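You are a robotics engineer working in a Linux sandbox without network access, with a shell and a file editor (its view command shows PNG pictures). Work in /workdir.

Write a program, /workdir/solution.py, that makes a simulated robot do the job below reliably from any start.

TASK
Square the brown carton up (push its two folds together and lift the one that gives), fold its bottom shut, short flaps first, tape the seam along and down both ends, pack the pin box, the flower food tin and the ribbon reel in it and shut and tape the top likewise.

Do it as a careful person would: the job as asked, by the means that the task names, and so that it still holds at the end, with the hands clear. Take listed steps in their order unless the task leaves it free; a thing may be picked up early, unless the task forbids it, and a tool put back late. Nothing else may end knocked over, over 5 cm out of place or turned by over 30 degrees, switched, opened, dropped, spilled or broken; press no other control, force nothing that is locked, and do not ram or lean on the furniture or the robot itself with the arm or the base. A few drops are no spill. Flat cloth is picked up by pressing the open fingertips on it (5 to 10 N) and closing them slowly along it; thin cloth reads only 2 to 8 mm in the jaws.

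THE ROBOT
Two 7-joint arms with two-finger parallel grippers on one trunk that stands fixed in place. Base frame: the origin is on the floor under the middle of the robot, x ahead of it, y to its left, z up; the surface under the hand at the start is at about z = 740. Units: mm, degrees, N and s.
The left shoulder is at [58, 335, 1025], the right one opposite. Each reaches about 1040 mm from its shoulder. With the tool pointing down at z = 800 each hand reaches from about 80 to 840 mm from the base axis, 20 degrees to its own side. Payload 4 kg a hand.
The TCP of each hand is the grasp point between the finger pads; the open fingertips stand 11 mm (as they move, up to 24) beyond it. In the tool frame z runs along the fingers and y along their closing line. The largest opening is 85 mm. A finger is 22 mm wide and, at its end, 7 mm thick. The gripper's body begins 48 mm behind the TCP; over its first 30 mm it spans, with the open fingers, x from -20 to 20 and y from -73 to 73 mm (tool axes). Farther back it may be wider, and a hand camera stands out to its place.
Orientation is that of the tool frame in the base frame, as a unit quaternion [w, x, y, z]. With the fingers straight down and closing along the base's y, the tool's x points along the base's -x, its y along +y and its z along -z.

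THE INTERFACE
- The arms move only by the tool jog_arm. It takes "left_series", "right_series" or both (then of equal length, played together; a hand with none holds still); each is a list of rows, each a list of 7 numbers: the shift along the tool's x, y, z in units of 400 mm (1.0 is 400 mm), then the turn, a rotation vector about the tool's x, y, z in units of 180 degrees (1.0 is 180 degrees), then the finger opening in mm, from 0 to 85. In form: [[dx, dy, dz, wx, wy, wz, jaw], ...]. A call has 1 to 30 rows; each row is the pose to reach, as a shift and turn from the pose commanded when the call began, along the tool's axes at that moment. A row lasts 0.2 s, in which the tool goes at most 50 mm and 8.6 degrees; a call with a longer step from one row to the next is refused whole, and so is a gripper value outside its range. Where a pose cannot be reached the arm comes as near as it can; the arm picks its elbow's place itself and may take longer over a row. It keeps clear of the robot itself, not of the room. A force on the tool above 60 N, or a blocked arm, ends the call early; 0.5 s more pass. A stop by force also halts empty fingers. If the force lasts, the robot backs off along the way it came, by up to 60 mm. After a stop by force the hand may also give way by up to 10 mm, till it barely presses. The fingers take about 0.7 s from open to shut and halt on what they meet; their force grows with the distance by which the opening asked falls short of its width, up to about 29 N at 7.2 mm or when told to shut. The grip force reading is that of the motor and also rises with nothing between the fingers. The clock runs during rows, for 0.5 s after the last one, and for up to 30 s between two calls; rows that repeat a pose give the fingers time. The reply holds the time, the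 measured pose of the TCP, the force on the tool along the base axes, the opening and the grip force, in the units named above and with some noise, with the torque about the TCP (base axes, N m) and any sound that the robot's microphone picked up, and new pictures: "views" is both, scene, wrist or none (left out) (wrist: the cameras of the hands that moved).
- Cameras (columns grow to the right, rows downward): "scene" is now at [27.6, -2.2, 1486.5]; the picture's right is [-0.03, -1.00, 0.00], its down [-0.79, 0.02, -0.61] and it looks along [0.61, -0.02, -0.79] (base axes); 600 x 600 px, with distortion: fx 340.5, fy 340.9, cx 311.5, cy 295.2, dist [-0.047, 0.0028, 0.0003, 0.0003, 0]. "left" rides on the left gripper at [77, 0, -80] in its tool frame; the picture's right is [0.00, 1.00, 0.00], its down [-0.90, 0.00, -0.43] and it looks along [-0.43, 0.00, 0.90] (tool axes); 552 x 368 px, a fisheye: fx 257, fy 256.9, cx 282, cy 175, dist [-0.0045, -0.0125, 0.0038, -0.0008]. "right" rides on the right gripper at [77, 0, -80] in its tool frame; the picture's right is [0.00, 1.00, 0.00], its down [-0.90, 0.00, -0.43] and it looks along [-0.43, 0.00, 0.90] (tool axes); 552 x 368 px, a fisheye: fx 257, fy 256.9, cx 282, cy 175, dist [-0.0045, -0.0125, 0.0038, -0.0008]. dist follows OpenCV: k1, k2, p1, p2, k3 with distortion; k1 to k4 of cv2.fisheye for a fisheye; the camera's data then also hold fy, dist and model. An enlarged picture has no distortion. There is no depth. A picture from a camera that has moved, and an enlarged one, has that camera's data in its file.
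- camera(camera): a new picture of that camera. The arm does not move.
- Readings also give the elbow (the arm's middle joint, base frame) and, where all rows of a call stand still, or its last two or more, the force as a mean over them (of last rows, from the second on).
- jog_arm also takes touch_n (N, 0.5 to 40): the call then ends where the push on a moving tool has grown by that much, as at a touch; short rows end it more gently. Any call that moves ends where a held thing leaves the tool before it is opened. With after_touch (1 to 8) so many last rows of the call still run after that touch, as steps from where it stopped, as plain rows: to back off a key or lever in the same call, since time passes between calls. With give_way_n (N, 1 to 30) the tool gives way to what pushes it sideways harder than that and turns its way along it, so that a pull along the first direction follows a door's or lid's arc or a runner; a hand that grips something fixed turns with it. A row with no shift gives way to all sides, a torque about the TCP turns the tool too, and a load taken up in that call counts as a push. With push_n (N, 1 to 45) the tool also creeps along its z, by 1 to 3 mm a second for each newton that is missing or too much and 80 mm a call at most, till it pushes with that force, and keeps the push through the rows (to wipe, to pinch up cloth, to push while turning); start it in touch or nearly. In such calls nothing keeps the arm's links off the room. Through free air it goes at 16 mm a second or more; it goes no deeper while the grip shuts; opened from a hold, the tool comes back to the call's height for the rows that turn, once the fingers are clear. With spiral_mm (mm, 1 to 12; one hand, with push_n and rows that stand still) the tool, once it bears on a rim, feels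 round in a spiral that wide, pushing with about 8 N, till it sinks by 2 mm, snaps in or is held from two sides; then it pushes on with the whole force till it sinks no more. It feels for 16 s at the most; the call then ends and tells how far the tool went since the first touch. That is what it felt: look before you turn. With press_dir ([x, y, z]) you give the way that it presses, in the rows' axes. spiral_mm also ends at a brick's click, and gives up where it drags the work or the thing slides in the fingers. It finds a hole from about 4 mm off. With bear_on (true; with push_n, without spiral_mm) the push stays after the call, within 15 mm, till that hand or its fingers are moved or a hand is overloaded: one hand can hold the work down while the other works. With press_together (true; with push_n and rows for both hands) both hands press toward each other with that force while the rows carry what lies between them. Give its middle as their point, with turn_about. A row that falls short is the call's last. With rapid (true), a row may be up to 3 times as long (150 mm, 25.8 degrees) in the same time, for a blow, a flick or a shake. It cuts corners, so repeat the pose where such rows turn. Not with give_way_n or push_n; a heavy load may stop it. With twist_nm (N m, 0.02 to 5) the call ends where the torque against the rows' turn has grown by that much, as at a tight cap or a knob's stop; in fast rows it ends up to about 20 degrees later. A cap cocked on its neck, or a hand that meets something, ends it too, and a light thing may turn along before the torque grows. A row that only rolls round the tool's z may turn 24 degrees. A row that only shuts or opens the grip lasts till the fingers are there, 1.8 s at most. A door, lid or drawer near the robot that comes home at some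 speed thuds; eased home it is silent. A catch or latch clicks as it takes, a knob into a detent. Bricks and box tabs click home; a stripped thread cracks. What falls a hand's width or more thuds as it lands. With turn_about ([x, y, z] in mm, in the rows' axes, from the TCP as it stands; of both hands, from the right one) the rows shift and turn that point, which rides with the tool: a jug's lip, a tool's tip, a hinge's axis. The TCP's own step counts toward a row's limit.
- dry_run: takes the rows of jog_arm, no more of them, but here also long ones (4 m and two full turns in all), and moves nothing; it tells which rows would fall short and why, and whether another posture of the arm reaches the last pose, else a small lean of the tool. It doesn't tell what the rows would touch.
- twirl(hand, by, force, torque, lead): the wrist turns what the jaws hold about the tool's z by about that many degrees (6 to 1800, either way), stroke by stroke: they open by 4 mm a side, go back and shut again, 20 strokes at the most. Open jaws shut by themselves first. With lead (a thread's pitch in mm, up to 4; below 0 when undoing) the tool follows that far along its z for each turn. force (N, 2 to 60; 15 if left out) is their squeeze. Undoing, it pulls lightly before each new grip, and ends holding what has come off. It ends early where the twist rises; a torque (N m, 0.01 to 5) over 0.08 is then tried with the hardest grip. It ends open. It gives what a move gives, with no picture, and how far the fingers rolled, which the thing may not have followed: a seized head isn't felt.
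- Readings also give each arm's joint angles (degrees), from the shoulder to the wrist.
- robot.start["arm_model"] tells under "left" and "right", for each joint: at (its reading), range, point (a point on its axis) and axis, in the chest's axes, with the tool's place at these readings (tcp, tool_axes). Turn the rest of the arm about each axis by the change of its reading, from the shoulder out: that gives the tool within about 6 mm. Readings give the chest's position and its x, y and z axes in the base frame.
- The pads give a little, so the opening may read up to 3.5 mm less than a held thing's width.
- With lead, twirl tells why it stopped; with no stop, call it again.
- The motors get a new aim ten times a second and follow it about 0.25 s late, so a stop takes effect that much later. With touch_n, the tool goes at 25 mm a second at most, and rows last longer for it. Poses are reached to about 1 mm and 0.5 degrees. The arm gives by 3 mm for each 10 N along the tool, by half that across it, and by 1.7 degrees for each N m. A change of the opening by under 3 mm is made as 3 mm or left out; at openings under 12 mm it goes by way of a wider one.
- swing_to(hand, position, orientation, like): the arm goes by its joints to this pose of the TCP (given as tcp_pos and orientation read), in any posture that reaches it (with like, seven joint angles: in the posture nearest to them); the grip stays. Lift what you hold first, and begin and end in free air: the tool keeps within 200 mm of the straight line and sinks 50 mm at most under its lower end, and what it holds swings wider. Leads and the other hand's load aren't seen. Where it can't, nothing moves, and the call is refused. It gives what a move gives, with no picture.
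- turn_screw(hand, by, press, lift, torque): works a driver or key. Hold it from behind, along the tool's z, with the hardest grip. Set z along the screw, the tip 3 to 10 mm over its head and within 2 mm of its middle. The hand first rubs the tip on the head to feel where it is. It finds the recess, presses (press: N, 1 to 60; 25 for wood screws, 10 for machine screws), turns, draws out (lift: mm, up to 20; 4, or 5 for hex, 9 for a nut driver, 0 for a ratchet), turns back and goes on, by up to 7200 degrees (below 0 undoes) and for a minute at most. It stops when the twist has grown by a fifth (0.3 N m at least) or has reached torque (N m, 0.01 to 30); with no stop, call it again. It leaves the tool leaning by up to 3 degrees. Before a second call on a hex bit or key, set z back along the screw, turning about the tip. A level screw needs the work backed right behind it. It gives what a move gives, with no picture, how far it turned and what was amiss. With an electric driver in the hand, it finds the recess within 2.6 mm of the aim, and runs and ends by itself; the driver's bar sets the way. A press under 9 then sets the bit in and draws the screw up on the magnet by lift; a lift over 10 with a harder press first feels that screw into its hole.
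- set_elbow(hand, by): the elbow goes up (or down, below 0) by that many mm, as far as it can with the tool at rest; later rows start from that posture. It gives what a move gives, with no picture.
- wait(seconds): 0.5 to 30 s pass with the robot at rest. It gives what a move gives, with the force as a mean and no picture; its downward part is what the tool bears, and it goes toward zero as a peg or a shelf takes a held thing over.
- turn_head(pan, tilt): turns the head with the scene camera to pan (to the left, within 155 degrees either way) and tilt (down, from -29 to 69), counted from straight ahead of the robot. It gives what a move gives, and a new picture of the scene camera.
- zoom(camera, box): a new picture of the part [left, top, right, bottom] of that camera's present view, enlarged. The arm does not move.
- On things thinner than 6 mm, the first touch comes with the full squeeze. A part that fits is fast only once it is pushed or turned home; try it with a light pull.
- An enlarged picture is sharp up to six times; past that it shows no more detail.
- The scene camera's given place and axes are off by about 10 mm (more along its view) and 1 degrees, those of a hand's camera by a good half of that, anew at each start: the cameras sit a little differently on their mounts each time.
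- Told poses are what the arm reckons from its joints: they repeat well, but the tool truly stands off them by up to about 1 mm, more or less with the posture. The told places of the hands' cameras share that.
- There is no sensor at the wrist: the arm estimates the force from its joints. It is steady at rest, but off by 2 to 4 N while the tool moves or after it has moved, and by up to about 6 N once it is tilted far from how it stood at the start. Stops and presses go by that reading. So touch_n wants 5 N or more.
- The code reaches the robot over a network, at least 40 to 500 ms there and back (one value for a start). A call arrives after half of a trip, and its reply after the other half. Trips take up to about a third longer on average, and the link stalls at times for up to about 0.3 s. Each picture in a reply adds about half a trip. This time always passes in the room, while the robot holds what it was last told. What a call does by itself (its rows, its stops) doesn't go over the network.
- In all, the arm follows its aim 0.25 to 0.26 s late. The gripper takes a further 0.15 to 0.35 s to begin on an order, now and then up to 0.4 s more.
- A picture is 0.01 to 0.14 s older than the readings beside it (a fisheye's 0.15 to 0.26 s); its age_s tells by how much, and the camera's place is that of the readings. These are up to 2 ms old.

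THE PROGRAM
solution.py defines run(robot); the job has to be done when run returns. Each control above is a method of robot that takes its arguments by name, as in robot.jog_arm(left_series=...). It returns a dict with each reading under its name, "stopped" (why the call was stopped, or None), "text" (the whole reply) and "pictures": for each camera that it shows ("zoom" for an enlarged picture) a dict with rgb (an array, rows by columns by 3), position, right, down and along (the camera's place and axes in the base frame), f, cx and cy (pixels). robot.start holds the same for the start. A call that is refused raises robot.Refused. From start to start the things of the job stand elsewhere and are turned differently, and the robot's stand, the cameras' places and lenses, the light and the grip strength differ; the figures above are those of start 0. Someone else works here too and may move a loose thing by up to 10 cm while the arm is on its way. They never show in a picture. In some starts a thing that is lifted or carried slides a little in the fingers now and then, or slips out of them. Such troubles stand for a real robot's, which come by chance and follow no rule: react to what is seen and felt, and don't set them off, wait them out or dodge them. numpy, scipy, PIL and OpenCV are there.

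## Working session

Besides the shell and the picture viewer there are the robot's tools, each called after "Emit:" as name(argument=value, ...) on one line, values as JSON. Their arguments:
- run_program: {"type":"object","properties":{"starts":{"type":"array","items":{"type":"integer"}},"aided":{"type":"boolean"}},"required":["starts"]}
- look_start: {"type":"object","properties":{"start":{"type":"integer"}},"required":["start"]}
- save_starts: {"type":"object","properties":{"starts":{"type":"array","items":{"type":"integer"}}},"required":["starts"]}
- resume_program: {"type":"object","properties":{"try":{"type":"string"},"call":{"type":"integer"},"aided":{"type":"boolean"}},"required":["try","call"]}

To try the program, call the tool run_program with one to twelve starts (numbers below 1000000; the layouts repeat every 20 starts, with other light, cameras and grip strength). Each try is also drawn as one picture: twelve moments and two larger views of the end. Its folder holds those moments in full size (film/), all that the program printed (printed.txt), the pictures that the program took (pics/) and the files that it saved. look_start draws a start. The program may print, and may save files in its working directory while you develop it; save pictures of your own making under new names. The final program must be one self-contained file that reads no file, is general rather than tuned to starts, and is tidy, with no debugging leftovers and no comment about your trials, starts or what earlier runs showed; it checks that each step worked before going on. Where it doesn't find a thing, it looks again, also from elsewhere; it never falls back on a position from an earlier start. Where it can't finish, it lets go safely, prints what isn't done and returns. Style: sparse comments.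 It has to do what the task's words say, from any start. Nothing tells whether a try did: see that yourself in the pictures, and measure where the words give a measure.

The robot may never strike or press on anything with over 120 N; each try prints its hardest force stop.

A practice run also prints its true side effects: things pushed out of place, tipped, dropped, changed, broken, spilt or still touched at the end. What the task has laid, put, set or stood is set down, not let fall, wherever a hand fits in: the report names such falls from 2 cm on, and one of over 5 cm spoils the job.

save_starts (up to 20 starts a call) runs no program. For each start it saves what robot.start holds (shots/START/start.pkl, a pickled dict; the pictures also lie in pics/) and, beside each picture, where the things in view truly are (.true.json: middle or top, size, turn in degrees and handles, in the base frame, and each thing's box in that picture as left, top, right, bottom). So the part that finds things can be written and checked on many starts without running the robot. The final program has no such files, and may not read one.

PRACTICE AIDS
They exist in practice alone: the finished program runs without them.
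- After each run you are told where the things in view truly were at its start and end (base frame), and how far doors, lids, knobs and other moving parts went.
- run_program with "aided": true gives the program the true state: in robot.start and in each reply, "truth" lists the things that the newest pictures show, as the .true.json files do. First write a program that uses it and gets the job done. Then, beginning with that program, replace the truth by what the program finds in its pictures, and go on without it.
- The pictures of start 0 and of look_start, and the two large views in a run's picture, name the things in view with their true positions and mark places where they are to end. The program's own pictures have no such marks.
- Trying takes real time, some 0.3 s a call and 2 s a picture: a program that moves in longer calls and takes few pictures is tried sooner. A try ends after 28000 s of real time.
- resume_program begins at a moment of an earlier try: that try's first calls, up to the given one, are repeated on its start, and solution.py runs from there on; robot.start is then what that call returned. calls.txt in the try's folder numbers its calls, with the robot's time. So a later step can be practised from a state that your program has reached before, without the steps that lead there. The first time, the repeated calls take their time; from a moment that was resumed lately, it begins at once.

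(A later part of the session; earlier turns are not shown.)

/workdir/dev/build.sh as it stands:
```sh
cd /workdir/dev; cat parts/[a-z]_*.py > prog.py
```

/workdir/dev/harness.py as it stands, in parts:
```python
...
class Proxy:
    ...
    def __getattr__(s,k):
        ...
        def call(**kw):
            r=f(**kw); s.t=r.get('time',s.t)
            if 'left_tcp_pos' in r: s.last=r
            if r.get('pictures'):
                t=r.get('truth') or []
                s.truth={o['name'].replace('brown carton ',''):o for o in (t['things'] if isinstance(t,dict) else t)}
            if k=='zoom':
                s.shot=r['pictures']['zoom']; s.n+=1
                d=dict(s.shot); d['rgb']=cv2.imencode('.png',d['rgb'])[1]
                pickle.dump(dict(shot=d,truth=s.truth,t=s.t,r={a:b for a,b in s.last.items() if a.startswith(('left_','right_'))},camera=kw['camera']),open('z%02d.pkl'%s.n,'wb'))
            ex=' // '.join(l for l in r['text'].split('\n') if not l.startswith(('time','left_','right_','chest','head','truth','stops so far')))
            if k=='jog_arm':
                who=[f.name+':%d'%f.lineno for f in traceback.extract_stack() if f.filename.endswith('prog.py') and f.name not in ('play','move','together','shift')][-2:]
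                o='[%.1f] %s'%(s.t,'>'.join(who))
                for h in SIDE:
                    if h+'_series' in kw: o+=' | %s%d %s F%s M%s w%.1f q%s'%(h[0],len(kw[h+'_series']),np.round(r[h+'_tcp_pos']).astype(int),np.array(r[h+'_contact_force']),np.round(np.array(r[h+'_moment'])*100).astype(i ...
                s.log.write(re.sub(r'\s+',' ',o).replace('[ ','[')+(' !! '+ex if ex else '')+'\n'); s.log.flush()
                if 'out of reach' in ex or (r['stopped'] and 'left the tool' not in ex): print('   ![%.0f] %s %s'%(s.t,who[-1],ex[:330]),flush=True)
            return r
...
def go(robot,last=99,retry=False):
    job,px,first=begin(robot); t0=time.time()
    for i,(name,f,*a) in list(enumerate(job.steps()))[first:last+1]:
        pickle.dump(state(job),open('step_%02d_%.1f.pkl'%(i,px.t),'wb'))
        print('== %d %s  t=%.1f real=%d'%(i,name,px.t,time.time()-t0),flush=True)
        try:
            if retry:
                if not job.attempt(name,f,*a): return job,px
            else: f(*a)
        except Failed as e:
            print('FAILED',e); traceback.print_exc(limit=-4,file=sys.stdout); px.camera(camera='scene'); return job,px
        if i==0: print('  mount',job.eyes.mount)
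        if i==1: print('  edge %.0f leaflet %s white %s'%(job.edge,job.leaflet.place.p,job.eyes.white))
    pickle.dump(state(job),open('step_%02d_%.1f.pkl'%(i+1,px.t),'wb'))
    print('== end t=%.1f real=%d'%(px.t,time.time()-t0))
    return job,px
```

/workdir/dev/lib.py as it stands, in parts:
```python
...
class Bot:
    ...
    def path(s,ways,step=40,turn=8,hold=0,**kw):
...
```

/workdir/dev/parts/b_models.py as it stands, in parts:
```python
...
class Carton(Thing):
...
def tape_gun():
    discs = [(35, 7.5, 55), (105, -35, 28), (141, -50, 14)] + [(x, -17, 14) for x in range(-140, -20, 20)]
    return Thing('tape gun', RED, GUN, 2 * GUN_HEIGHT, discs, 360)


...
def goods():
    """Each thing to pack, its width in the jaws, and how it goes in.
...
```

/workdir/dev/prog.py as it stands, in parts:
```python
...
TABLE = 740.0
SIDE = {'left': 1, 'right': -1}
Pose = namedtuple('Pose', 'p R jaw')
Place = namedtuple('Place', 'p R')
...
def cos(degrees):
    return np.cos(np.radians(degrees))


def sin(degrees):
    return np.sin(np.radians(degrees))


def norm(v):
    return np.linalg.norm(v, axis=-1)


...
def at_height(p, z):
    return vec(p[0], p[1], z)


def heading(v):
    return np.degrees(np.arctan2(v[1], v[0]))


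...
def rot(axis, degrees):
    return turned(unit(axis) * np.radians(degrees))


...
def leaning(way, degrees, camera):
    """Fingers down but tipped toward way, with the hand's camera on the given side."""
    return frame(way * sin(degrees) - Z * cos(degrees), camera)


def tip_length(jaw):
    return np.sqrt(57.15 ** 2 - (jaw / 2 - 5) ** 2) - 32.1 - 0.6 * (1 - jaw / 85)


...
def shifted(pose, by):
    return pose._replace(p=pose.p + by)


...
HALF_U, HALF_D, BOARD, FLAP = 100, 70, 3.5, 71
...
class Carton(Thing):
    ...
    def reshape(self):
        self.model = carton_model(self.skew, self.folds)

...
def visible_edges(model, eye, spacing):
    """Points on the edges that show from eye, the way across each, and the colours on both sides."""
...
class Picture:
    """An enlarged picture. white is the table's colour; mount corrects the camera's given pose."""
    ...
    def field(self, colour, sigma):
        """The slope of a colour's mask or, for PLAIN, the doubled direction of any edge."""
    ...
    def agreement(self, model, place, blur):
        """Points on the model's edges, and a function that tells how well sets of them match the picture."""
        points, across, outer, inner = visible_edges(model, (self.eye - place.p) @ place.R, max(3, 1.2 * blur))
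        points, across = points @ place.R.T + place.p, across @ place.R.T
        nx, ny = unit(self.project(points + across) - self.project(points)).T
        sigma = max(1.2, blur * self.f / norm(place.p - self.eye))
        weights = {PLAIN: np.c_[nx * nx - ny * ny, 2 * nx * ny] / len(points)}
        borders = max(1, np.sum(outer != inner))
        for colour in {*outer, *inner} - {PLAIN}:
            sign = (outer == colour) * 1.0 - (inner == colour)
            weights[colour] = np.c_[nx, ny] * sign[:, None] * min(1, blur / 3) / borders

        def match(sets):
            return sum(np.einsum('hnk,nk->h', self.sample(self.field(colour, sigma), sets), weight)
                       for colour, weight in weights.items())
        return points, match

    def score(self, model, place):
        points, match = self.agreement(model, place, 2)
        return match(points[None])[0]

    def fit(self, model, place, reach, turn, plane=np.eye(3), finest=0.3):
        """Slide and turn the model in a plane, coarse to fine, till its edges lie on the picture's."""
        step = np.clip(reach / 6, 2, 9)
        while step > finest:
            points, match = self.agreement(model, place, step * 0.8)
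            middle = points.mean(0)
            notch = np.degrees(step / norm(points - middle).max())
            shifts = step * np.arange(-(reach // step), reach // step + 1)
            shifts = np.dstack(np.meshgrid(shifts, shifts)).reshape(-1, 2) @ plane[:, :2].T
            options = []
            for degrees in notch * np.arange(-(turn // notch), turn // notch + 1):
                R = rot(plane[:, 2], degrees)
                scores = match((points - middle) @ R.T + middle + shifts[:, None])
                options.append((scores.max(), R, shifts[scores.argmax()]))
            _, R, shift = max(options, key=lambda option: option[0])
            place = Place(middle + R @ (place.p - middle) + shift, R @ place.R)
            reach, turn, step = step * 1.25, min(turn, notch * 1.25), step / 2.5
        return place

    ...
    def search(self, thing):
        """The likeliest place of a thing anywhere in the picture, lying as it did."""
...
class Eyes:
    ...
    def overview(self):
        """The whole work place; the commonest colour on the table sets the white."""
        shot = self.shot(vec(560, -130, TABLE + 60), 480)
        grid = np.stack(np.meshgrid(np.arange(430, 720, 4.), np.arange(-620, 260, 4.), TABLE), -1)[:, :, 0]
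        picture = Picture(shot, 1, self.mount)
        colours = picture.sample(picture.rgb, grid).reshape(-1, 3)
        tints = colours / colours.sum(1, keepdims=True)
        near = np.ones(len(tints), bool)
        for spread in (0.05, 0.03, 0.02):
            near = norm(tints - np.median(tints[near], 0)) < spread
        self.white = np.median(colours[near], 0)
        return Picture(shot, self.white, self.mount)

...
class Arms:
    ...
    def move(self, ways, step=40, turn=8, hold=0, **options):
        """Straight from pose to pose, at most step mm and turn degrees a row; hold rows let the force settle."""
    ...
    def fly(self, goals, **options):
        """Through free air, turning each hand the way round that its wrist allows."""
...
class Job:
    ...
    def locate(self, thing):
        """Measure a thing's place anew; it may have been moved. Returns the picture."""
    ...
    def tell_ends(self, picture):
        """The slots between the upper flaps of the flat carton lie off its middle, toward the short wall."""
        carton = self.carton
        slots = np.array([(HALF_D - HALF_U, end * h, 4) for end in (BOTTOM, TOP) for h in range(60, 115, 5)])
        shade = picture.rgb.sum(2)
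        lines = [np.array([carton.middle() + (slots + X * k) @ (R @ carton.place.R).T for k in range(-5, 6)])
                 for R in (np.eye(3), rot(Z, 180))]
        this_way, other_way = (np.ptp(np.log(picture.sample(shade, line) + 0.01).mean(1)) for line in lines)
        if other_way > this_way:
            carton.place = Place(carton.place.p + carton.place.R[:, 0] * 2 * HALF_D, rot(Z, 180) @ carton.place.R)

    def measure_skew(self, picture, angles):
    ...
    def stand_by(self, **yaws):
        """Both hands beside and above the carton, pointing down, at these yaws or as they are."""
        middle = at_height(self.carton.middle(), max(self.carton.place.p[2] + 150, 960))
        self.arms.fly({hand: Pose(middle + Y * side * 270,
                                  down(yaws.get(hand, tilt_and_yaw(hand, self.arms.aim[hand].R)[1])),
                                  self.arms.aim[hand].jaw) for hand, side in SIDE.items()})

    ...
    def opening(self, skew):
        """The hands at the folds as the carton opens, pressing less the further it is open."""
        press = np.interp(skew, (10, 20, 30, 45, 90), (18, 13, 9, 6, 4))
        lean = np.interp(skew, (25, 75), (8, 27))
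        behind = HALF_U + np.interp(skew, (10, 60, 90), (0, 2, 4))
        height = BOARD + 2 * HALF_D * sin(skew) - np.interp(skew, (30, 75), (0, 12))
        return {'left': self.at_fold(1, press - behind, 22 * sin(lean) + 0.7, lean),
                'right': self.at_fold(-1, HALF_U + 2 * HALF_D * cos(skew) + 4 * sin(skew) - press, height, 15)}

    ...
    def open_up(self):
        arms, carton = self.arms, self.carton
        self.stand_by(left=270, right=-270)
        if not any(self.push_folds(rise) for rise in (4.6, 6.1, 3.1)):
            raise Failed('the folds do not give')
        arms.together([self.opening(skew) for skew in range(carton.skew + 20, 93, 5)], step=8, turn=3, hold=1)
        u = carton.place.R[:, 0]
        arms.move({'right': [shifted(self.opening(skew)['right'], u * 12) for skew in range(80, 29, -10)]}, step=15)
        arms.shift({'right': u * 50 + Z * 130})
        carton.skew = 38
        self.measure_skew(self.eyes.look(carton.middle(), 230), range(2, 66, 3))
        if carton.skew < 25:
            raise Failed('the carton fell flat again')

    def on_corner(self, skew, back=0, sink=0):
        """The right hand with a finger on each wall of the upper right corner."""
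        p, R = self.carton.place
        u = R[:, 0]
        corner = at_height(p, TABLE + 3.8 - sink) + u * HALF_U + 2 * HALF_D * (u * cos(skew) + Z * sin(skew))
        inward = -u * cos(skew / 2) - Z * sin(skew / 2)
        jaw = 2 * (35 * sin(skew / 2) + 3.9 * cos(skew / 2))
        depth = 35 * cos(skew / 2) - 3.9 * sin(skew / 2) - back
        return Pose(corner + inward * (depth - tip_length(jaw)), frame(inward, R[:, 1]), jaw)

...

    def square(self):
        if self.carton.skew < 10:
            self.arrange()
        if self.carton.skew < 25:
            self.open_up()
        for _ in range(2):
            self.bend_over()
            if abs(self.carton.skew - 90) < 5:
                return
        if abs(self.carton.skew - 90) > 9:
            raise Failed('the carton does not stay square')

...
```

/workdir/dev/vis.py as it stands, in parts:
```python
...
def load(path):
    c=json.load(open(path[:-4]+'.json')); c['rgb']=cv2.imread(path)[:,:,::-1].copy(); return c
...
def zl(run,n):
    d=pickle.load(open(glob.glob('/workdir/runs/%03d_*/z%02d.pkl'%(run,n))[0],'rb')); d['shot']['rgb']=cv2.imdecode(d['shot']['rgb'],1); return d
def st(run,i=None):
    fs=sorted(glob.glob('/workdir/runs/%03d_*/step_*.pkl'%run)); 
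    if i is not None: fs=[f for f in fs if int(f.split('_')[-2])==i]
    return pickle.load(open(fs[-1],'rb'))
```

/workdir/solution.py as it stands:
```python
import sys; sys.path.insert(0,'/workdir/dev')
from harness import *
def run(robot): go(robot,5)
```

```bash
cd /workdir; cut -c1-200 runs/015_start2/printed.txt | head -30; sed -n 5,40p runs/014_start2/solution.py; cut -c1-200 runs/014_start2/printed.txt | head -30; grep -h "bend_over:94[1-3]" runs/038_start{13,3}/moves.txt | cut -c1-130; grep -h "open_up:906" runs/038_start{13,3}/moves.txt | cut -c1-210
```

```text
state /workdir/runs/014_start2/state_51.2.pkl
[53] -4 | r [ 550 -200  881] F[-2.6 -1.9  5.7] w56
[55] -6 | r [ 550 -201  880] F[-1.9 -1.7  2.7] w57 STOP stopped in row 3 (right hand): the held thing left the tool
[56] -8 | r [ 551 -199  880] F[-3.9 -3.2 13.1] w58
[62] 105 | r [ 557 -162  879] F[-1.1  1.7 13.4] w56
      rw=107 bw=72 lw=107 lbf=0 rbf=0 fbf=0 bbf=0 ltf=0 rtf=0 ftf=0 btf=0 bro:[567.0, -101.0, 742.0] y-99.0 t0
[66] 125 | r [ 563 -122  858] F[0.1 0.4 3.8] w66
      rw=127 bw=52 lw=127 lbf=0 rbf=0 fbf=0 bbf=0 ltf=0 rtf=0 ftf=0 btf=0 bro:[567.0, -101.0, 742.0] y-99.0 t0
[69] 110 | r [ 558 -154  880] F[-0.5  0.7  2.4] w62
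      rw=103 bw=77 lw=103 lbf=0 rbf=0 fbf=0 bbf=0 ltf=0 rtf=0 ftf=0 btf=0 bro:[568.0, -91.0, 742.0] y-99.0 t0 ins:[524.0, -84.0, 813.0] y-99.0 tNone
[72] 100 | r [ 555 -176  884] F[-0.9  1.   0.6] w59
      rw=90 bw=89 lw=90 lbf=0 rbf=0 fbf=0 bbf=0 ltf=0 rtf=0 ftf=0 btf=0 bro:[569.0, -85.0, 742.0] y-99.0 t0 ins:[525.0, -79.0, 813.0] y-99.0 tNone
[75] 90 | r [ 551 -198  885] F[-0.9  0.3 -0.2] w56
      rw=79 bw=100 lw=79 lbf=0 rbf=0 fbf=0 bbf=0 ltf=0 rtf=0 ftf=0 btf=0 bro:[569.0, -83.0, 742.0] y-99.0 t0 ins:[525.0, -76.0, 813.0] y-99.0 tNone
[78] 80 | r [ 547 -221  882] F[-0.8  0.5  0.4] w53
      rw=73 bw=106 lw=73 lbf=0 rbf=0 fbf=0 bbf=0 ltf=0 rtf=0 ftf=0 btf=0 bro:[569.0, -83.0, 742.0] y-99.0 t0 ins:[525.0, -76.0, 813.0] y-99.0 tNone
    rel  rw=73 bw=106 lw=73 lbf=0 rbf=0 fbf=0 bbf=0 ltf=0 rtf=0 ftf=0 btf=0 bro:[569.0, -83.0, 742.0] y-99.0 t0 ins:[525.0, -76.0, 813.0] y-99.0 tNone
    u=rot(Z,-99)@X; C=A(565,-101,740); h=np.cross(Z,u)
    def lean(s,a): return frame(-Z*np.cos(np.radians(a))+s*u*np.sin(np.radians(a)),x=-s*u)
    def vee(a,back=0,dz=0):
        t=np.radians(a); r=35
        F=C+u*(100+140*np.cos(t))+Z*(3.8+140*np.sin(t)+dz)
        z=-(u*np.cos(t/2)+Z*np.sin(t/2))
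        w=2*(r*np.sin(t/2)+3.9*np.cos(t/2))
        tip=F+z*(r*np.cos(t/2)-3.9*np.sin(t/2)-back)
        return tip-z*ext(w),frame(z,x=h),w
    P=C+u*0+Z*70
    b.path({'right':[(C+u*300+Z*230,),(C+u*300+Z*230,frame(-Z,x=h)),vee(38,50)]}); b.show(); snap(b,P)
    b.path({'right':[vee(38,0)]},step=8); b.show()
    def arc(a0,a1,back=-1.5):
        b.path({'right':[vee(a,back) for a in np.linspace(a0,a1,int(abs(a1-a0)/4)+2)]},hold=2); b.show(str(a1))
    arc(38,90); snap(b,P); b.take(robot.wait(seconds=20)); b.show()
    arc(90,30,0); b.path({'right':[vee(30,30)]}); snap(b,P,tag='rel')
    a0=b.truth['left wall']['now']
    b.path({'right':[vee(a0,30),vee(a0,0)]},step=10)
    arc(a0,90)
    b.move('left',b.p['left']-u*130+Z*180,lean(1,20))
    arc(90,125,-2); snap(b,P); arc(125,55,-1); b.path({'right':[vee(55,30)]}); snap(b,P,tag='rel')
state /workdir/runs/013_start2/state_37.5.pkl
[44]  | r [ 527 -348  845] F[-0.6 -0.4  1.9] w30
      rw=38 bw=141 lw=38 lbf=0 rbf=0 fbf=0 bbf=0 ltf=0 rtf=0 ftf=0 bro:[565.0, -101.0, 742.0] y-99.0 t0 ins:[521.0, -94.0, 813.0] y-99.0 tNone
[46]  | r [ 533 -301  828] F[-2.6 -1.1  1.6] w30
[51] 90 | r [ 550 -198  884] F[-2.4 -4.   6.8] w49
      rw=89 bw=90 lw=89 lbf=0 rbf=0 fbf=0 bbf=0 ltf=0 rtf=0 ftf=0 btf=0 bro:[566.0, -102.0, 742.0] y-99.0 t0 ins:[522.0, -95.0, 813.0] y-99.0 tNone
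[72]  | r [ 550 -198  882] F[-1.9 -3.   2.4] w56
[77] 30 | r [ 532 -312  812] F[-1.9 -0.5  2.3] w26
    rel  rw=30 bw=149 lw=30 lbf=0 rbf=0 fbf=0 bbf=0 ltf=0 rtf=0 ftf=0 bro:[566.0, -98.0, 742.0] y-99.0 t0 ins:[522.0, -91.0, 813.0] y-99.0 tNone
[85] 90 | r [ 549 -198  882] F[-1.1 -0.8  1.5] w56
[91] 125 | r [ 562 -122  862] F[-0.1 -3.4  2.4] w67
      rw=55 bw=124 lw=55 lbf=0 rbf=0 fbf=0 bbf=0 ltf=0 rtf=0 ftf=0 btf=0 bro:[586.0, 23.0, 742.0] y-99.0 t0 ins:[541.0, 30.0, 813.0] y-99.0 tNone
[97] 55 | r [ 538 -273  855] F[-1.5  0.2  1.8] w38
    rel  rw=43 bw=137 lw=43 lbf=0 rbf=0 fbf=0 bbf=0 ltf=0 rtf=0 btf=0 bro:[585.0, 23.0, 742.0] y-99.0 t0 ins:[541.0, 30.0, 813.0] y-99.0 tNone
[162.9] square:958>bend_over:941 | r25 [485 -163 877] F[-4.1 -10.4 7.9] M[50 -18 -11] w62.0 q[-43 53 -58 111 -4 31 0] !! right joi
[164.1] square:958>bend_over:942 | l7 [498 95 814] F[-0.6 -0.8 0.4] M[14 -13 7] w69.2 q[-19 53 -50 103 20 33 -118] !! left joints 
[166.1] square:958>bend_over:942 | l6 [502 167 950] F[0.5 -1.1 2. ] M[23 2 -9] w69.2 q[-34 42 -62 95 12 55 -111] !! left joints al
[171.8] square:958>bend_over:943 | r22 [491 -59 838] F[-1.4 -1.9 0.1] M[50 -8 8] w69.6 q[1 40 -30 102 2 32 -29] !! right joints al
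[118.0] square:958>bend_over:941 | r25 [568 -211 879] F[-0.1 -6.5 9.7] M[67 7 40] w57.2 q[-38 50 -44 98 -21 39 13] !! right joints
[120.2] square:958>bend_over:942 | l7 [627 109 950] F[1. 0.2 -0.3] M[-21 13 -39] w70.8 q[-6 49 -33 61 -2 72 -94] !! left joints al
[125.2] square:958>bend_over:943 | r22 [586 -112 838] F[-0.9 -2.4 1.8] M[45 -15 21] w69.6 q[0 44 -20 89 -8 40 -19] !! right joints
[139.2] square:956>open_up:906 | l30 [496 59 760] F[2. 0.2 2. ] M[32 33 -18] w69.2 q[-10 58 -44 102 24 25 -124] | r30 [480 -203 894] F[-3.1 -3.5 6.3] M[41 -24 10] w68.8 q[-14 29 -29 105 -2 45 -103] !! left join
[141.3] square:956>open_up:906 | l7 [496 59 760] F[3. 1.7 0.9] M[30 21 -4] w69.2 q[-11 58 -44 102 24 25 -123] | r7 [482 -167 896] F[-5.1 -3.9 28.8] M[73 0 0] w72.8 q[-9 30 -28 104 -2 44 -107] !! left joints all
[94.7] square:956>open_up:906 | l30 [607 2 760] F[1.5 2.5 0.2] M[12 21 -27] w70.8 q[4 64 -30 69 1 46 -98] | r30 [564 -222 896] F[-3.8 -3.9 18.9] M[66 -6 5] w72.4 q[-6 34 -14 91 -9 51 -101] !! left joints allow 
[95.5] square:956>open_up:906 | l1 [607 2 760] F[1.6 2.4 0. ] M[12 23 -25] w70.8 q[4 64 -30 69 1 47 -98] | r1 [564 -222 896] F[-3.6 -3.9 18.9] M[68 -8 6] w72.4 q[-6 34 -14 91 -9 51 -101] !! left joints allow a 
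```

```bash
cd /workdir/dev; cat > ed.py <<'EOF'
import subprocess
def rep(part,old,new):
    import glob
    p=glob.glob('/workdir/dev/parts/%s_*.py'%part)[0]; s=open(p).read()
    assert s.count(old)==1,(s.count(old),old[:80])
    open(p,'w').write(s.replace(old,new))
def between(part,start,end,new):
    import glob
    p=glob.glob('/workdir/dev/parts/%s_*.py'%part)[0]; s=open(p).read()
    assert s.count(start)==1,(s.count(start),start)
    a=s.index(start); b=s.index(end,a+1) if end else len(s)
    open(p,'w').write(s[:a]+new+s[b:])
def build():
    subprocess.run('sh /workdir/dev/build.sh; cd /workdir/dev; python3 -c "import prog"; wc -l prog.py; awk \'length>120{print FILENAME": "FNR" long"}\' prog.py',shell=True)
EOF
python3 - <<'EOF'
from ed import *
between('f','    def on_corner(','    def square(','''    def on_corner(self, skew, sink=0, upright=0, back=0):
        """The right hand with a finger on each wall of the upper right corner or, upright, on the upper one alone."""
        p, R = self.carton.place
        u, half = R[:, 0], min(skew, 90) / 2
        spot = at_height(p, TABLE + 7.7 - sink) + u * (HALF_U - 35) + 2 * HALF_D * (u * cos(skew) + Z * sin(skew))
        lean = (90 - half) * (1 - upright)
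        hand = leaning(-u, lean, R[:, 1])
        jaw = 2 * (35 * sin(half) + 3.9 * cos(half))
        return Pose(spot + (u * cos(lean) - Z * sin(lean)) * jaw / 2 - hand[:, 2] * (tip_length(jaw) + back), hand, jaw)

    def bend_over(self):
        """The folds spring back, so they are bent well past square and brought back."""
        arms, carton = self.arms, self.carton
        u = carton.place.R[:, 0]
        backstop = self.opening(90)['left']
        if norm(arms.aim['left'].p - backstop.p) > 15:
            self.stand_by(left=270, right=-180)
            arms.fly({'left': shifted(backstop, Z * 90 - u * 15)})
            arms.move({'left': [shifted(backstop, -u * 12), shifted(backstop, -u * 4)]}, step=12)
        arms.fly({'right': shifted(self.on_corner(carton.skew, back=55), Z * 70)})
        arms.move({'right': [self.on_corner(carton.skew, back=45)]})
        arms.move({'right': [self.on_corner(skew, np.interp(skew, (70, 92), (0, 8)))
                             for skew in np.linspace(carton.skew, 92, 19)]}, step=8)
        arms.move({'right': [self.on_corner(92, 8 - 2 * k, k) for k in np.linspace(0.1, 1, 10)]}, hold=2)
        arms.move({'left': [shifted(arms.aim['left'], Z * 10 - u * 15), shifted(arms.aim['left'], Z * 190 - u * 110)]})
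        arms.move({'right': [self.on_corner(skew, 6, 1) for skew in range(95, 138, 3)]}, hold=6)
        arms.move({'right': [self.on_corner(skew, 4, 1) for skew in range(135, 89, -5)]}, hold=1)
        arms.move({'right': [self.on_corner(90, -10, 1), self.on_corner(90, -70, 1)]}, step=20)
        self.stand_by(left=90, right=-90)
        carton.skew = 89
        carton.reshape()
        self.measure_skew(self.locate(carton), (*range(35, 80, 5), *range(80, 98, 2)))

''')
rep('f',"""            carton.place = Place(carton.place.p + carton.place.R[:, 0] * 2 * HALF_D, rot(Z, 180) @ carton.place.R)
""","""            turned_round = Place(carton.place.p + carton.place.R[:, 0] * 2 * HALF_D, rot(Z, 180) @ carton.place.R)
            carton.place = picture.fit(carton.model, turned_round, 14, 5)
""")
rep('c',"""        tints = colours /""","""        colours = colours[colours.all(1)]
        tints = colours /""")
rep('f',"range(carton.skew + 20, 93, 5)","range(carton.skew + 20, 90, 5)")
rep('f',"np.interp(skew, (30, 75), (0, 12))","np.interp(skew, (30, 75), (0, 7))")
build()
s=open('harness.py').read()
s=s.replace("if not l.startswith(('time','left_','right_','chest','head','truth','stops so far')))","if not l.startswith(('time','left_','right_','chest','head','truth','stops so far')) and 'joints allow a turn' not in l)")
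s=s.replace("""                for h in SIDE:
                    if h+'_series' in kw: o+=""","""                for h in SIDE:
                    if h+'_series' not in kw and norm(np.array(r[h+'_contact_force']))>5: o+=' | (%s F%s)'%(h[0],np.array(r[h+'_contact_force']))
                    if h+'_series' in kw: o+=""")
s=s.replace("traceback.print_exc(limit=-4,file=sys.stdout)","print(' > '.join('%s:%d'%(f.name,f.lineno) for f in traceback.extract_tb(e.__traceback__) if f.filename.endswith('prog.py')))")
open('harness.py','w').write(s)
EOF
grep -n "^[0-9]* 17.0\|^1[0-9] " ../runs/038_start0/calls.txt | head -6; ls ../runs/038_start0/step*
```

```text
1391 prog.py
8:8 17.0 s jog_arm
9:9 17.0 s zoom
10:10 31.0 s zoom
11:11 42.5 s zoom
12:12 44.4 s zoom
13:13 45.0 s zoom
../runs/038_start0/step_00_1.2.pkl
../runs/038_start0/step_01_9.3.pkl
../runs/038_start0/step_02_17.0.pkl
```

```bash
cd /workdir/dev; cat > prof.py <<'EOF'
from vis import *
import cProfile,pstats
d=zl(38,4); s=st(38,2)
import glob
f=sorted(glob.glob('/workdir/runs/038_start0/step_02*'))[0]; s=pickle.load(open(f,'rb'))
d=pickle.load(open('/workdir/runs/038_start0/z04.pkl','rb')); d['shot']['rgb']=cv2.imdecode(d['shot']['rgb'],1)
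pic=Picture(d['shot'],s['eyes']['white'],s['eyes']['mount'])
pr=cProfile.Profile(); pr.enable()
for t in [Carton(),tape_gun(),*goods()]:
    t0=time.time(); p=pic.search(t); print(t.name,p.p,heading(p.R[:,0]),pic.score(t.model,p),time.time()-t0)
pr.disable(); pstats.Stats(pr).sort_stats('tottime').print_stats(7)
EOF
python3 prof.py | cut -c1-150
```

```text
carton [ 525.9 -133.   813.5] 129.1071711007132 0.7731364591795262 7.276025772094727
tape gun [ 549.1 -420.   769. ] 3.1353797517243476 0.7757583735276465 8.002336740493774
pin box [419.2 227.9 754. ] 4.403204277420733 0.9169997628031094 0.4883699417114258
ribbon reel [565.2 179.5 755. ] 0.0 1.078848896474454 0.023134231567382812
flower food tin [680.6  79.2 760. ] 0.0 1.0785671584419427 0.05012369155883789
         194261 function calls (194062 primitive calls) in 15.849 seconds

   Ordered by: internal time
   List reduced from 227 to 7 due to restriction <7>

   ncalls  tottime  percall  cumtime  percall filename:lineno(function)
     4055    7.760    0.002    7.760    0.002 /workdir/dev/prog.py:332(project)
     3695    3.029    0.001    3.029    0.001 {remap}
       61    1.569    0.026   15.385    0.252 /workdir/dev/prog.py:388(fit)
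     8499    0.848    0.000    0.848    0.000 {method 'reduce' of 'numpy.ufunc' objects}
     3690    0.372    0.000    1.561    0.000 /workdir/dev/prog.py:353(field)
     3690    0.302    0.000    0.302    0.000 {built-in method numpy._core._multiarray_umath.c_einsum}
     4291    0.277    0.000    0.277    0.000 {method 'astype' of 'numpy.ndarray' objects}
```

```bash
cd /workdir/dev; python3 - <<'EOF'
from ed import *
rep('c','''        """Points on the model's edges, and a function that tells how well sets of them match the picture."""
        points, across, outer, inner = visible_edges(model, (self.eye - place.p) @ place.R, max(3, 1.2 * blur))''','''        """Points on the model's edges, and a function that tells how well they match the picture at some shifts."""
        points, across, outer, inner = visible_edges(model, (self.eye - place.p) @ place.R, max(3, 2 * blur - 2))''')
between('c','        def match(sets):','    def fit(','''        def match(marks, shifts=np.zeros((1, 3))):
            x, y, z = np.float32((marks - self.eye) @ self.axes).T[:, None] + np.float32(shifts @ self.axes).T[..., None]
            pixels = [k / z * np.float32(self.f) + np.float32(centre) for k, centre in zip((x, y), self.centre)]
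            return sum(cv2.remap(self.field(colour, sigma), *pixels, cv2.INTER_LINEAR).reshape(len(shifts), -1)
                       @ np.float32(weight).ravel() for colour, weight in weights.items())
        return points, match

    def score(self, model, place):
        points, match = self.agreement(model, place, 2)
        return match(points)[0]

''')
rep('c',"match((points - middle) @ R.T + middle + shifts[:, None])","match((points - middle) @ R.T + middle, shifts)")
rep('c',"x, y, z = np.float32((marks - self.eye) @ self.axes).T[:, None] + np.float32(shifts @ self.axes).T[..., None]","marks, shifts = (np.float32(v @ self.axes).T for v in (marks - self.eye, shifts))\n            x, y, z = np.ascontiguousarray(marks)[:, None] + np.ascontiguousarray(shifts)[..., None]")
rep('c',"reshape(len(shifts), -1)","reshape(len(z), -1)")
build()
EOF
python3 prof.py | cut -c1-150
```

```text
1394 prog.py
carton [ 525.9 -133.   813.5] 129.13608505600513 0.7733202156744041 2.629892349243164
tape gun [ 549.3 -419.9  769. ] 3.2099898494831582 0.7744893310479416 3.596402645111084
pin box [419.5 228.1 754. ] 4.206660104762179 0.9213102170637445 0.41642212867736816
ribbon reel [565.2 179.5 755. ] 0.0 1.074490717254966 0.027577877044677734
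flower food tin [680.6  79.2 760. ] 0.0 1.0786124267345147 0.0581965446472168
         176981 function calls (176782 primitive calls) in 6.738 seconds

   Ordered by: internal time
   List reduced from 226 to 7 due to restriction <7>

   ncalls  tottime  percall  cumtime  percall filename:lineno(function)
     3755    3.033    0.001    3.033    0.001 {remap}
     8539    0.938    0.000    0.938    0.000 {method 'reduce' of 'numpy.ufunc' objects}
     1502    0.407    0.000    5.399    0.004 /workdir/dev/prog.py:379(match)
     3750    0.354    0.000    1.664    0.000 /workdir/dev/prog.py:353(field)
      360    0.271    0.001    0.765    0.002 /workdir/dev/prog.py:281(cast)
     5252    0.228    0.000    4.942    0.001 /workdir/dev/prog.py:383(<genexpr>)
       93    0.223    0.002    0.223    0.002 {GaussianBlur}
```

```bash
cd /workdir; cat > solution.py <<'EOF'
import sys; sys.path.insert(0,'/workdir/dev')
from harness import *
def run(robot): go(robot,6)
EOF
```

```text
(no output)
```

Emit:
run_program(starts=[0,16], aided=true)

```text
start 0: the program ran to its end; ended at 393 s after 170 calls; force stops 0; side effects: none; picture: runs/039_start0/film.png
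truly, at the start (base frame, mm): brown carton middle [439.0, -25.0, 742.0], turned -52.0 degrees; pin box middle [419.0, 228.0, 754.0], turned 4.0 degrees; brown carton inside top [404.0, -52.0, 813.0], turned -52.0 degrees; flower food tin middle [679.0, 79.0, 760.0], turned 15.0 degrees; ribbon reel middle [563.0, 179.0, 755.0], turned -91.0 degrees; brown carton back wall middle [525.0, -135.0, 751.0], turned to 178.0 degrees (shut 90.0, open 0.0); brown carton back bottom flap middle [457.0, -188.0, 751.0], turned to 0.0 degrees (shut 90.0, open 0.0); brown carton back top flap middle [593.0, -81.0, 751.0], turned to 0.0 degrees (shut 90.0, open 0.0); brown carton front bottom flap middle [371.0, -78.0, 742.0], turned to 0.0 degrees (shut 90.0, open 0.0); brown carton left bottom flap middle [355.0, -52.0, 748.0], turned to 0.0 degrees (shut 90.0, open 0.0); brown carton left wall middle [420.0, -1.0, 748.0], turned to 2.0 degrees (shut 90.0, open 0.0); brown carton left top flap middle [485.0, 50.0, 748.0], turned to 0.0 degrees (shut 90.0, open 0.0); red tape gun middle [548.0, -420.0, 769.0], turned 3.0 degrees; brown carton front top flap middle [507.0, 29.0, 742.0], turned to 0.0 degrees (shut 90.0, open 0.0); carton leaflet middle [883.0, -95.0, 873.0], turned -89.0 degrees
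truly, at the end (base frame, mm): brown carton middle [523.0, -206.0, 861.0], turned 9.0 degrees; pin box middle [419.0, 228.0, 754.0], turned 4.0 degrees; brown carton inside top [512.0, -135.0, 906.0], turned 9.0 degrees; flower food tin middle [679.0, 79.0, 760.0], turned 15.0 degrees; ribbon reel middle [563.0, 179.0, 755.0], turned -91.0 degrees; brown carton back wall middle [505.0, -64.0, 861.0], turned to 92.1 degrees (shut 90.0, open 0.0); red tape gun middle [551.0, -420.0, 769.0], turned 3.0 degrees; brown carton back bottom flap middle [511.0, -99.0, 912.0], turned to 90.3 degrees (shut 90.0, open 0.0); brown carton front bottom flap middle [517.0, -171.0, 912.0], turned to 90.2 degrees (shut 90.0, open 0.0); brown carton right bottom flap middle [579.0, -123.0, 908.0], turned to 90.0 degrees (shut 90.0, open 0.0); brown carton left bottom flap middle [449.0, -146.0, 908.0], turned to 90.1 degrees (shut 90.0, open 0.0); brown carton back top flap middle [505.0, -64.0, 775.0], turned to 0.6 degrees (shut 90.0, open 0.0); brown carton front top flap middle [523.0, -206.0, 775.0], turned to 0.8 degrees (shut 90.0, open 0.0); brown carton right wall middle [615.0, -119.0, 861.0], turned to 87.9 degrees (shut 90.0, open 0.0); brown carton left wall middle [413.0, -151.0, 861.0], turned to 87.9 degrees (shut 90.0, open 0.0); brown carton right top flap middle [615.0, -119.0, 779.0], turned to -0.0 degrees (shut 90.0, open 0.0)
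truly, parts that move: brown carton back wall turns from 90 (shut) to 0 (open) degrees: 178 at the start, 45 to 178 on the way, 92.1 at the end; brown carton back bottom flap turns from 90 (shut) to 0 (open) degrees: 0 at the start, 0 to 90.3 on the way, 90.3 at the end; brown carton back top flap turns from 90 (shut) to 0 (open) degrees: 0 at the start, -0.1 to 0.8 on the way, 0.6 at the end; brown carton front bottom flap turns from 90 (shut) to 0 (open) degrees: 0 at the start, 0 to 90.3 on the way, 90.2 at the end; brown carton left bottom flap turns from 90 (shut) to 0 (open) degrees: 0 at the start, 0 to 160 on the way, 90.1 at the end; brown carton left wall turns from 90 (shut) to 0 (open) degrees: 2 at the start, 2 to 135 on the way, 87.9 at the end; brown carton left top flap turns from 90 (shut) to 0 (open) degrees: 0 at the start, 0 to 0.4 on the way, 0.3 at the end; brown carton front top flap turns from 90 (shut) to 0 (open) degrees: 0 at the start, 0 to 1.3 on the way, 0.8 at the end
133.1  861.5] yaw -88.7 skew 88 ERR [-0.7  1.9  0.5] [-0.  -0.   1.3] true skew 89 folds 0/0/0/0 1/0/?/0 
== 4 fold the short bottom flaps  t=169.8 real=245
  [178] z19 1.07 carton [ 509.1 -133.1  861.5] yaw -88.7 skew 88 ERR [-0.7  1.9  0.5] [-0.  -0.   1.3] true skew 89 folds 0/0/0/0 ?/0/0/0 
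  [191] z20 0.94 carton [ 511.7 -138.5  861.5] yaw -90.4 skew 88 ERR [ 0.9 -0.5  0.5] [-0.  -0.  -0.4] true skew 90 folds 0/76/0/84 0/0/?/0 
   folds [84, 66]
  [191] z20 0.98 carton [ 511.1 -138.1  861.5] yaw -90.1 skew 88 ERR [ 0.3 -0.1  0.5] [-0.  -0.  -0.1] true skew 90 folds 0/76/0/84 0/0/?/0 
  [196] z21 0.99 carton [ 511.1 -138.1  861.5] yaw -90.1 skew 88 ERR [ 0.3 -0.1  0.5] [-0.  -0.  -0.1] true skew 90 folds 0/76/0/84 0/0/?/0 
  [209] z22 1.09 carton [ 508.7 -135.8  861.5] yaw -88.6 skew 88 ERR [-2.   2.2  0.5] [-0.  -0.   1.4] true skew 89 folds 0/85/0/89 0/0/?/0 
   folds [87, 78]
  [209] z22 1.11 carton [ 509.1 -135.8  861.5] yaw -88.7 skew 88 ERR [-1.6  2.2  0.5] [-0.  -0.   1.3] true skew 89 folds 0/85/0/89 0/0/?/0 
== 5 fold the long bottom flaps  t=209.4 real=298
  [217] z23 0.99 carton [ 509.2 -135.8  861.5] yaw -88.7 skew 88 ERR [-1.5  2.2  0.5] [-0.  -0.   1.3] true skew 89 folds 0/85/0/89 0/0/0/0 
  [232] z24 1.17 carton [ 511.5 -135.1  861.5] yaw 9.8 skew 88 ERR [0.7 0.2 0.5] [ 0. -0. -0.] true skew 87 folds 0/85/0/89 0/?/0/0 
  [241] z25 1.17 carton [ 511.5 -135.1  861.5] yaw 9.8 skew 88 ERR [0.7 0.2 0.5] [ 0. -0. -0.] true skew 87 folds 0/85/0/89 0/?/0/0 
  [253] z26 1.26 carton [ 512.  -135.3  861.5] yaw 8.8 skew 88 ERR [0.8 0.8 0.5] [ 0.  -0.   0.2] true skew 87 folds 45/88/45/89 0/?/0/0 
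   folds [45, 45]
  [253] z26 1.26 carton [ 511.4 -135.3  861.5] yaw 8.8 skew 88 ERR [0.1 0.8 0.5] [ 0.  -0.   0.2] true skew 87 folds 45/88/45/89 0/?/0/0 
== 6 tape the bottom  t=253.2 real=369
  [260] z27 1.07 tape gun [ 548.4 -420.   769. ] yaw 3.0 ERR [0.4 0.  0. ] -0.0 
  [280] z28 0.93 carton [ 511.9 -135.8  861.5] yaw 9.0 skew 88 ERR [0.7 0.3 0.5] [ 0.  -0.   0.4] true skew 87 folds 45/88/45/89 ?/0/0/0 
  [283] z29 0.87 gun in hand [ 43.  -17.  -10.4] -14.215130923679455 true [ 42.  -17.  -10.3] tau -14.5
  [390] z30 1.15 carton [ 511.9 -135.3  861.5] yaw 8.9 skew 88 ERR [ 0.4 -0.1  0.5] [ 0.  -0.  -0.3] true skew 87 folds 90/90/90/90 0/?/0/0 
   folds [93, 90]
  [390] z30 1.27 carton [ 511.9 -135.4  861.5] yaw 8.8 skew 88 ERR [ 0.4 -0.2  0.5] [ 0.  -0.  -0.4] true skew 87 folds 90/90/90/90 0/?/0/0 
FAILED the tape does not cover the seam
tape:1299

start 16: the program ran to its end; ended at 93 s after 48 calls; force stops 0; side effects: none; picture: runs/039_start16/film.png
truly, at the start (base frame, mm): brown carton middle [511.0, -84.0, 742.0], turned -83.0 degrees; pin box middle [443.0, 114.0, 754.0], turned -156.0 degrees; brown carton inside top [467.0, -89.0, 813.0], turned -83.0 degrees; flower food tin middle [543.0, 85.0, 760.0], turned -176.0 degrees; ribbon reel middle [601.0, 239.0, 755.0], turned -6.0 degrees; brown carton back wall middle [528.0, -223.0, 751.0], turned to 178.0 degrees (shut 90.0, open 0.0); brown carton back bottom flap middle [442.0, -233.0, 751.0], turned to 0.0 degrees (shut 90.0, open 0.0); brown carton back top flap middle [614.0, -212.0, 751.0], turned to 0.0 degrees (shut 90.0, open 0.0); red tape gun middle [515.0, -395.0, 769.0], turned 16.0 degrees; brown carton front bottom flap middle [426.0, -94.0, 742.0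], turned to 0.0 degrees (shut 90.0, open 0.0); brown carton left wall middle [508.0, -54.0, 748.0], turned to 2.0 degrees (shut 90.0, open 0.0); brown carton left bottom flap middle [426.0, -64.0, 748.0], turned to 0.0 degrees (shut 90.0, open 0.0); brown carton front top flap middle [597.0, -73.0, 742.0], turned to 0.0 degrees (shut 90.0, open 0.0); brown carton left top flap middle [589.0, -44.0, 748.0], turned to 0.0 degrees (shut 90.0, open 0.0); carton leaflet middle [780.0, -33.0, 873.0], turned -92.0 degrees
truly, at the end (base frame, mm): brown carton middle [475.0, -102.0, 742.0], turned -98.0 degrees; pin box middle [443.0, 114.0, 754.0], turned -156.0 degrees; brown carton inside top [431.0, -96.0, 813.0], turned -98.0 degrees; flower food tin middle [543.0, 85.0, 760.0], turned -176.0 degrees; ribbon reel middle [601.0, 239.0, 755.0], turned -6.0 degrees; brown carton left wall middle [479.0, -72.0, 748.0], turned to 2.0 degrees (shut 90.0, open 0.0); brown carton left top flap middle [561.0, -84.0, 748.0], turned to 0.0 degrees (shut 90.0, open 0.0); brown carton left bottom flap middle [398.0, -60.0, 748.0], turned to 0.0 degrees (shut 90.0, open 0.0); brown carton front top flap middle [561.0, -114.0, 742.0], turned to 0.1 degrees (shut 90.0, open 0.0); brown carton front bottom flap middle [390.0, -90.0, 742.0], turned to 0.1 degrees (shut 90.0, open 0.0); red tape gun middle [515.0, -424.0, 769.0], turned 16.0 degrees; brown carton right wall middle [451.0, -270.0, 744.0], turned to 2.0 degrees (shut 90.0, open 0.0); brown carton back wall middle [455.0, -240.0, 751.0], turned to 178.0 degrees (shut 90.0, open 0.0); brown carton right bottom flap middle [369.0, -259.0, 744.0], turned to 0.1 degrees (shut 90.0, open 0.0); brown carton right top flap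 middle [533.0, -282.0, 744.0], turned to 0.1 degrees (shut 90.0, open 0.0); brown carton back bottom flap middle [370.0, -228.0, 751.0], turned to 0.0 degrees (shut 90.0, open 0.0)
truly, parts that move: brown carton back wall turns from 90 (shut) to 0 (open) degrees: 178 at the start, 178 to 178 on the way, 178 at the end; brown carton back bottom flap turns from 90 (shut) to 0 (open) degrees: 0 at the start, 0 to 0 on the way, 0 at the end; brown carton back top flap turns from 90 (shut) to 0 (open) degrees: 0 at the start, -0.3 to 0 on the way, -0.2 at the end; brown carton front bottom flap turns from 90 (shut) to 0 (open) degrees: 0 at the start, 0 to 0.1 on the way, 0.1 at the end; brown carton left wall turns from 90 (shut) to 0 (open) degrees: 2 at the start, 2 to 2 on the way, 2 at the end; brown carton left bottom flap turns from 90 (shut) to 0 (open) degrees: 0 at the start, 0 to 0 on the way, 0 at the end; brown carton front top flap turns from 90 (shut) to 0 (open) degrees: 0 at the start, 0 to 0.1 on the way, 0.1 at the end; brown carton left top flap turns from 90 (shut) to 0 (open) degrees: 0 at the start, 0 to 0 on the way, 0 at the end
== 0 calibrate the camera  t=1.3 real=0
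  mount [ 8.  -1.3 14.8 -0.3 -0.6 -0.6]
== 1 find the things  t=9.5 real=17
  [17] z05 1.47 carton [511.6 -83.6 813.5] yaw -83.1 skew 2 ERR [ 0.6  0.4 -0.2] [ 0.  0. -0.] folds ?/?/0/? ?/?/0/? 
  [17] z06 1.37 tape gun [ 514.8 -394.9  769. ] yaw 16.1 ERR [-0.2  0.1  0. ] 0.1 
  [17] z07 1.73 pin box [443.1 113.3 754. ] yaw 23.5 ERR [ 0.1 -0.7  0. ] -0.5 
  [17] z08 1.66 ribbon reel [601.9 239.5 755. ] yaw 0.0 ERR [0.9 0.5 0. ] 0.0 
  [17] z09 1.67 flower food tin [543.2  85.2 760. ] yaw 0.0 ERR [0.2 0.2 0. ] 0.0 
  edge 311 leaflet [688.8 -30.3 872. ] white [142.6 139.9 139.2]
== 2 square the carton up  t=16.6 real=55
  [33] z10 1.34 carton [511.6 -83.6 813.5] yaw -83.1 skew 2 ERR [ 0.6  0.4 -0.2] [ 0.  0. -0.] true skew 2 folds 0/?/0/0 0/?/0/0 
  [44] z12 1.45 carton [474.4 -83.9 813.5] yaw -95.9 skew 2 ERR [ 0.4  0.1 -0.2] [ 0.   0.  -0.1] folds ?/?/0/? ?/?/0/? 
  [51] z13 1.28 carton [474.4 -84.3 813.5] yaw -95.9 skew 2 ERR [ 0.4 -0.3 -0.2] [ 0.   0.  -0.1] true skew 2 folds 0/?/0/0 0/?/0/0 
  [60] z15 1.45 carton [479.9 -84.4 813.5] yaw -99.5 skew 2 ERR [-0.1 -0.4 -0.2] [0.  0.  0.3] folds ?/?/0/? ?/?/0/? 
  [67] z16 1.44 carton [479.9 -84.4 813.5] yaw -99.5 skew 2 ERR [-0.1 -0.4 -0.2] [0.  0.  0.3] true skew 2 folds 0/?/0/0 0/?/0/0 
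  [90] z17 1.06 carton [476.9 -95.6 813.5] yaw -98.3 skew 2 ERR [ 1.9  6.4 -0.2] [ 0.   0.  -0.2] true skew 2 folds 0/?/0/0 0/?/0/0 
FAILED the carton fell flat again
square:957 > open_up:918
```

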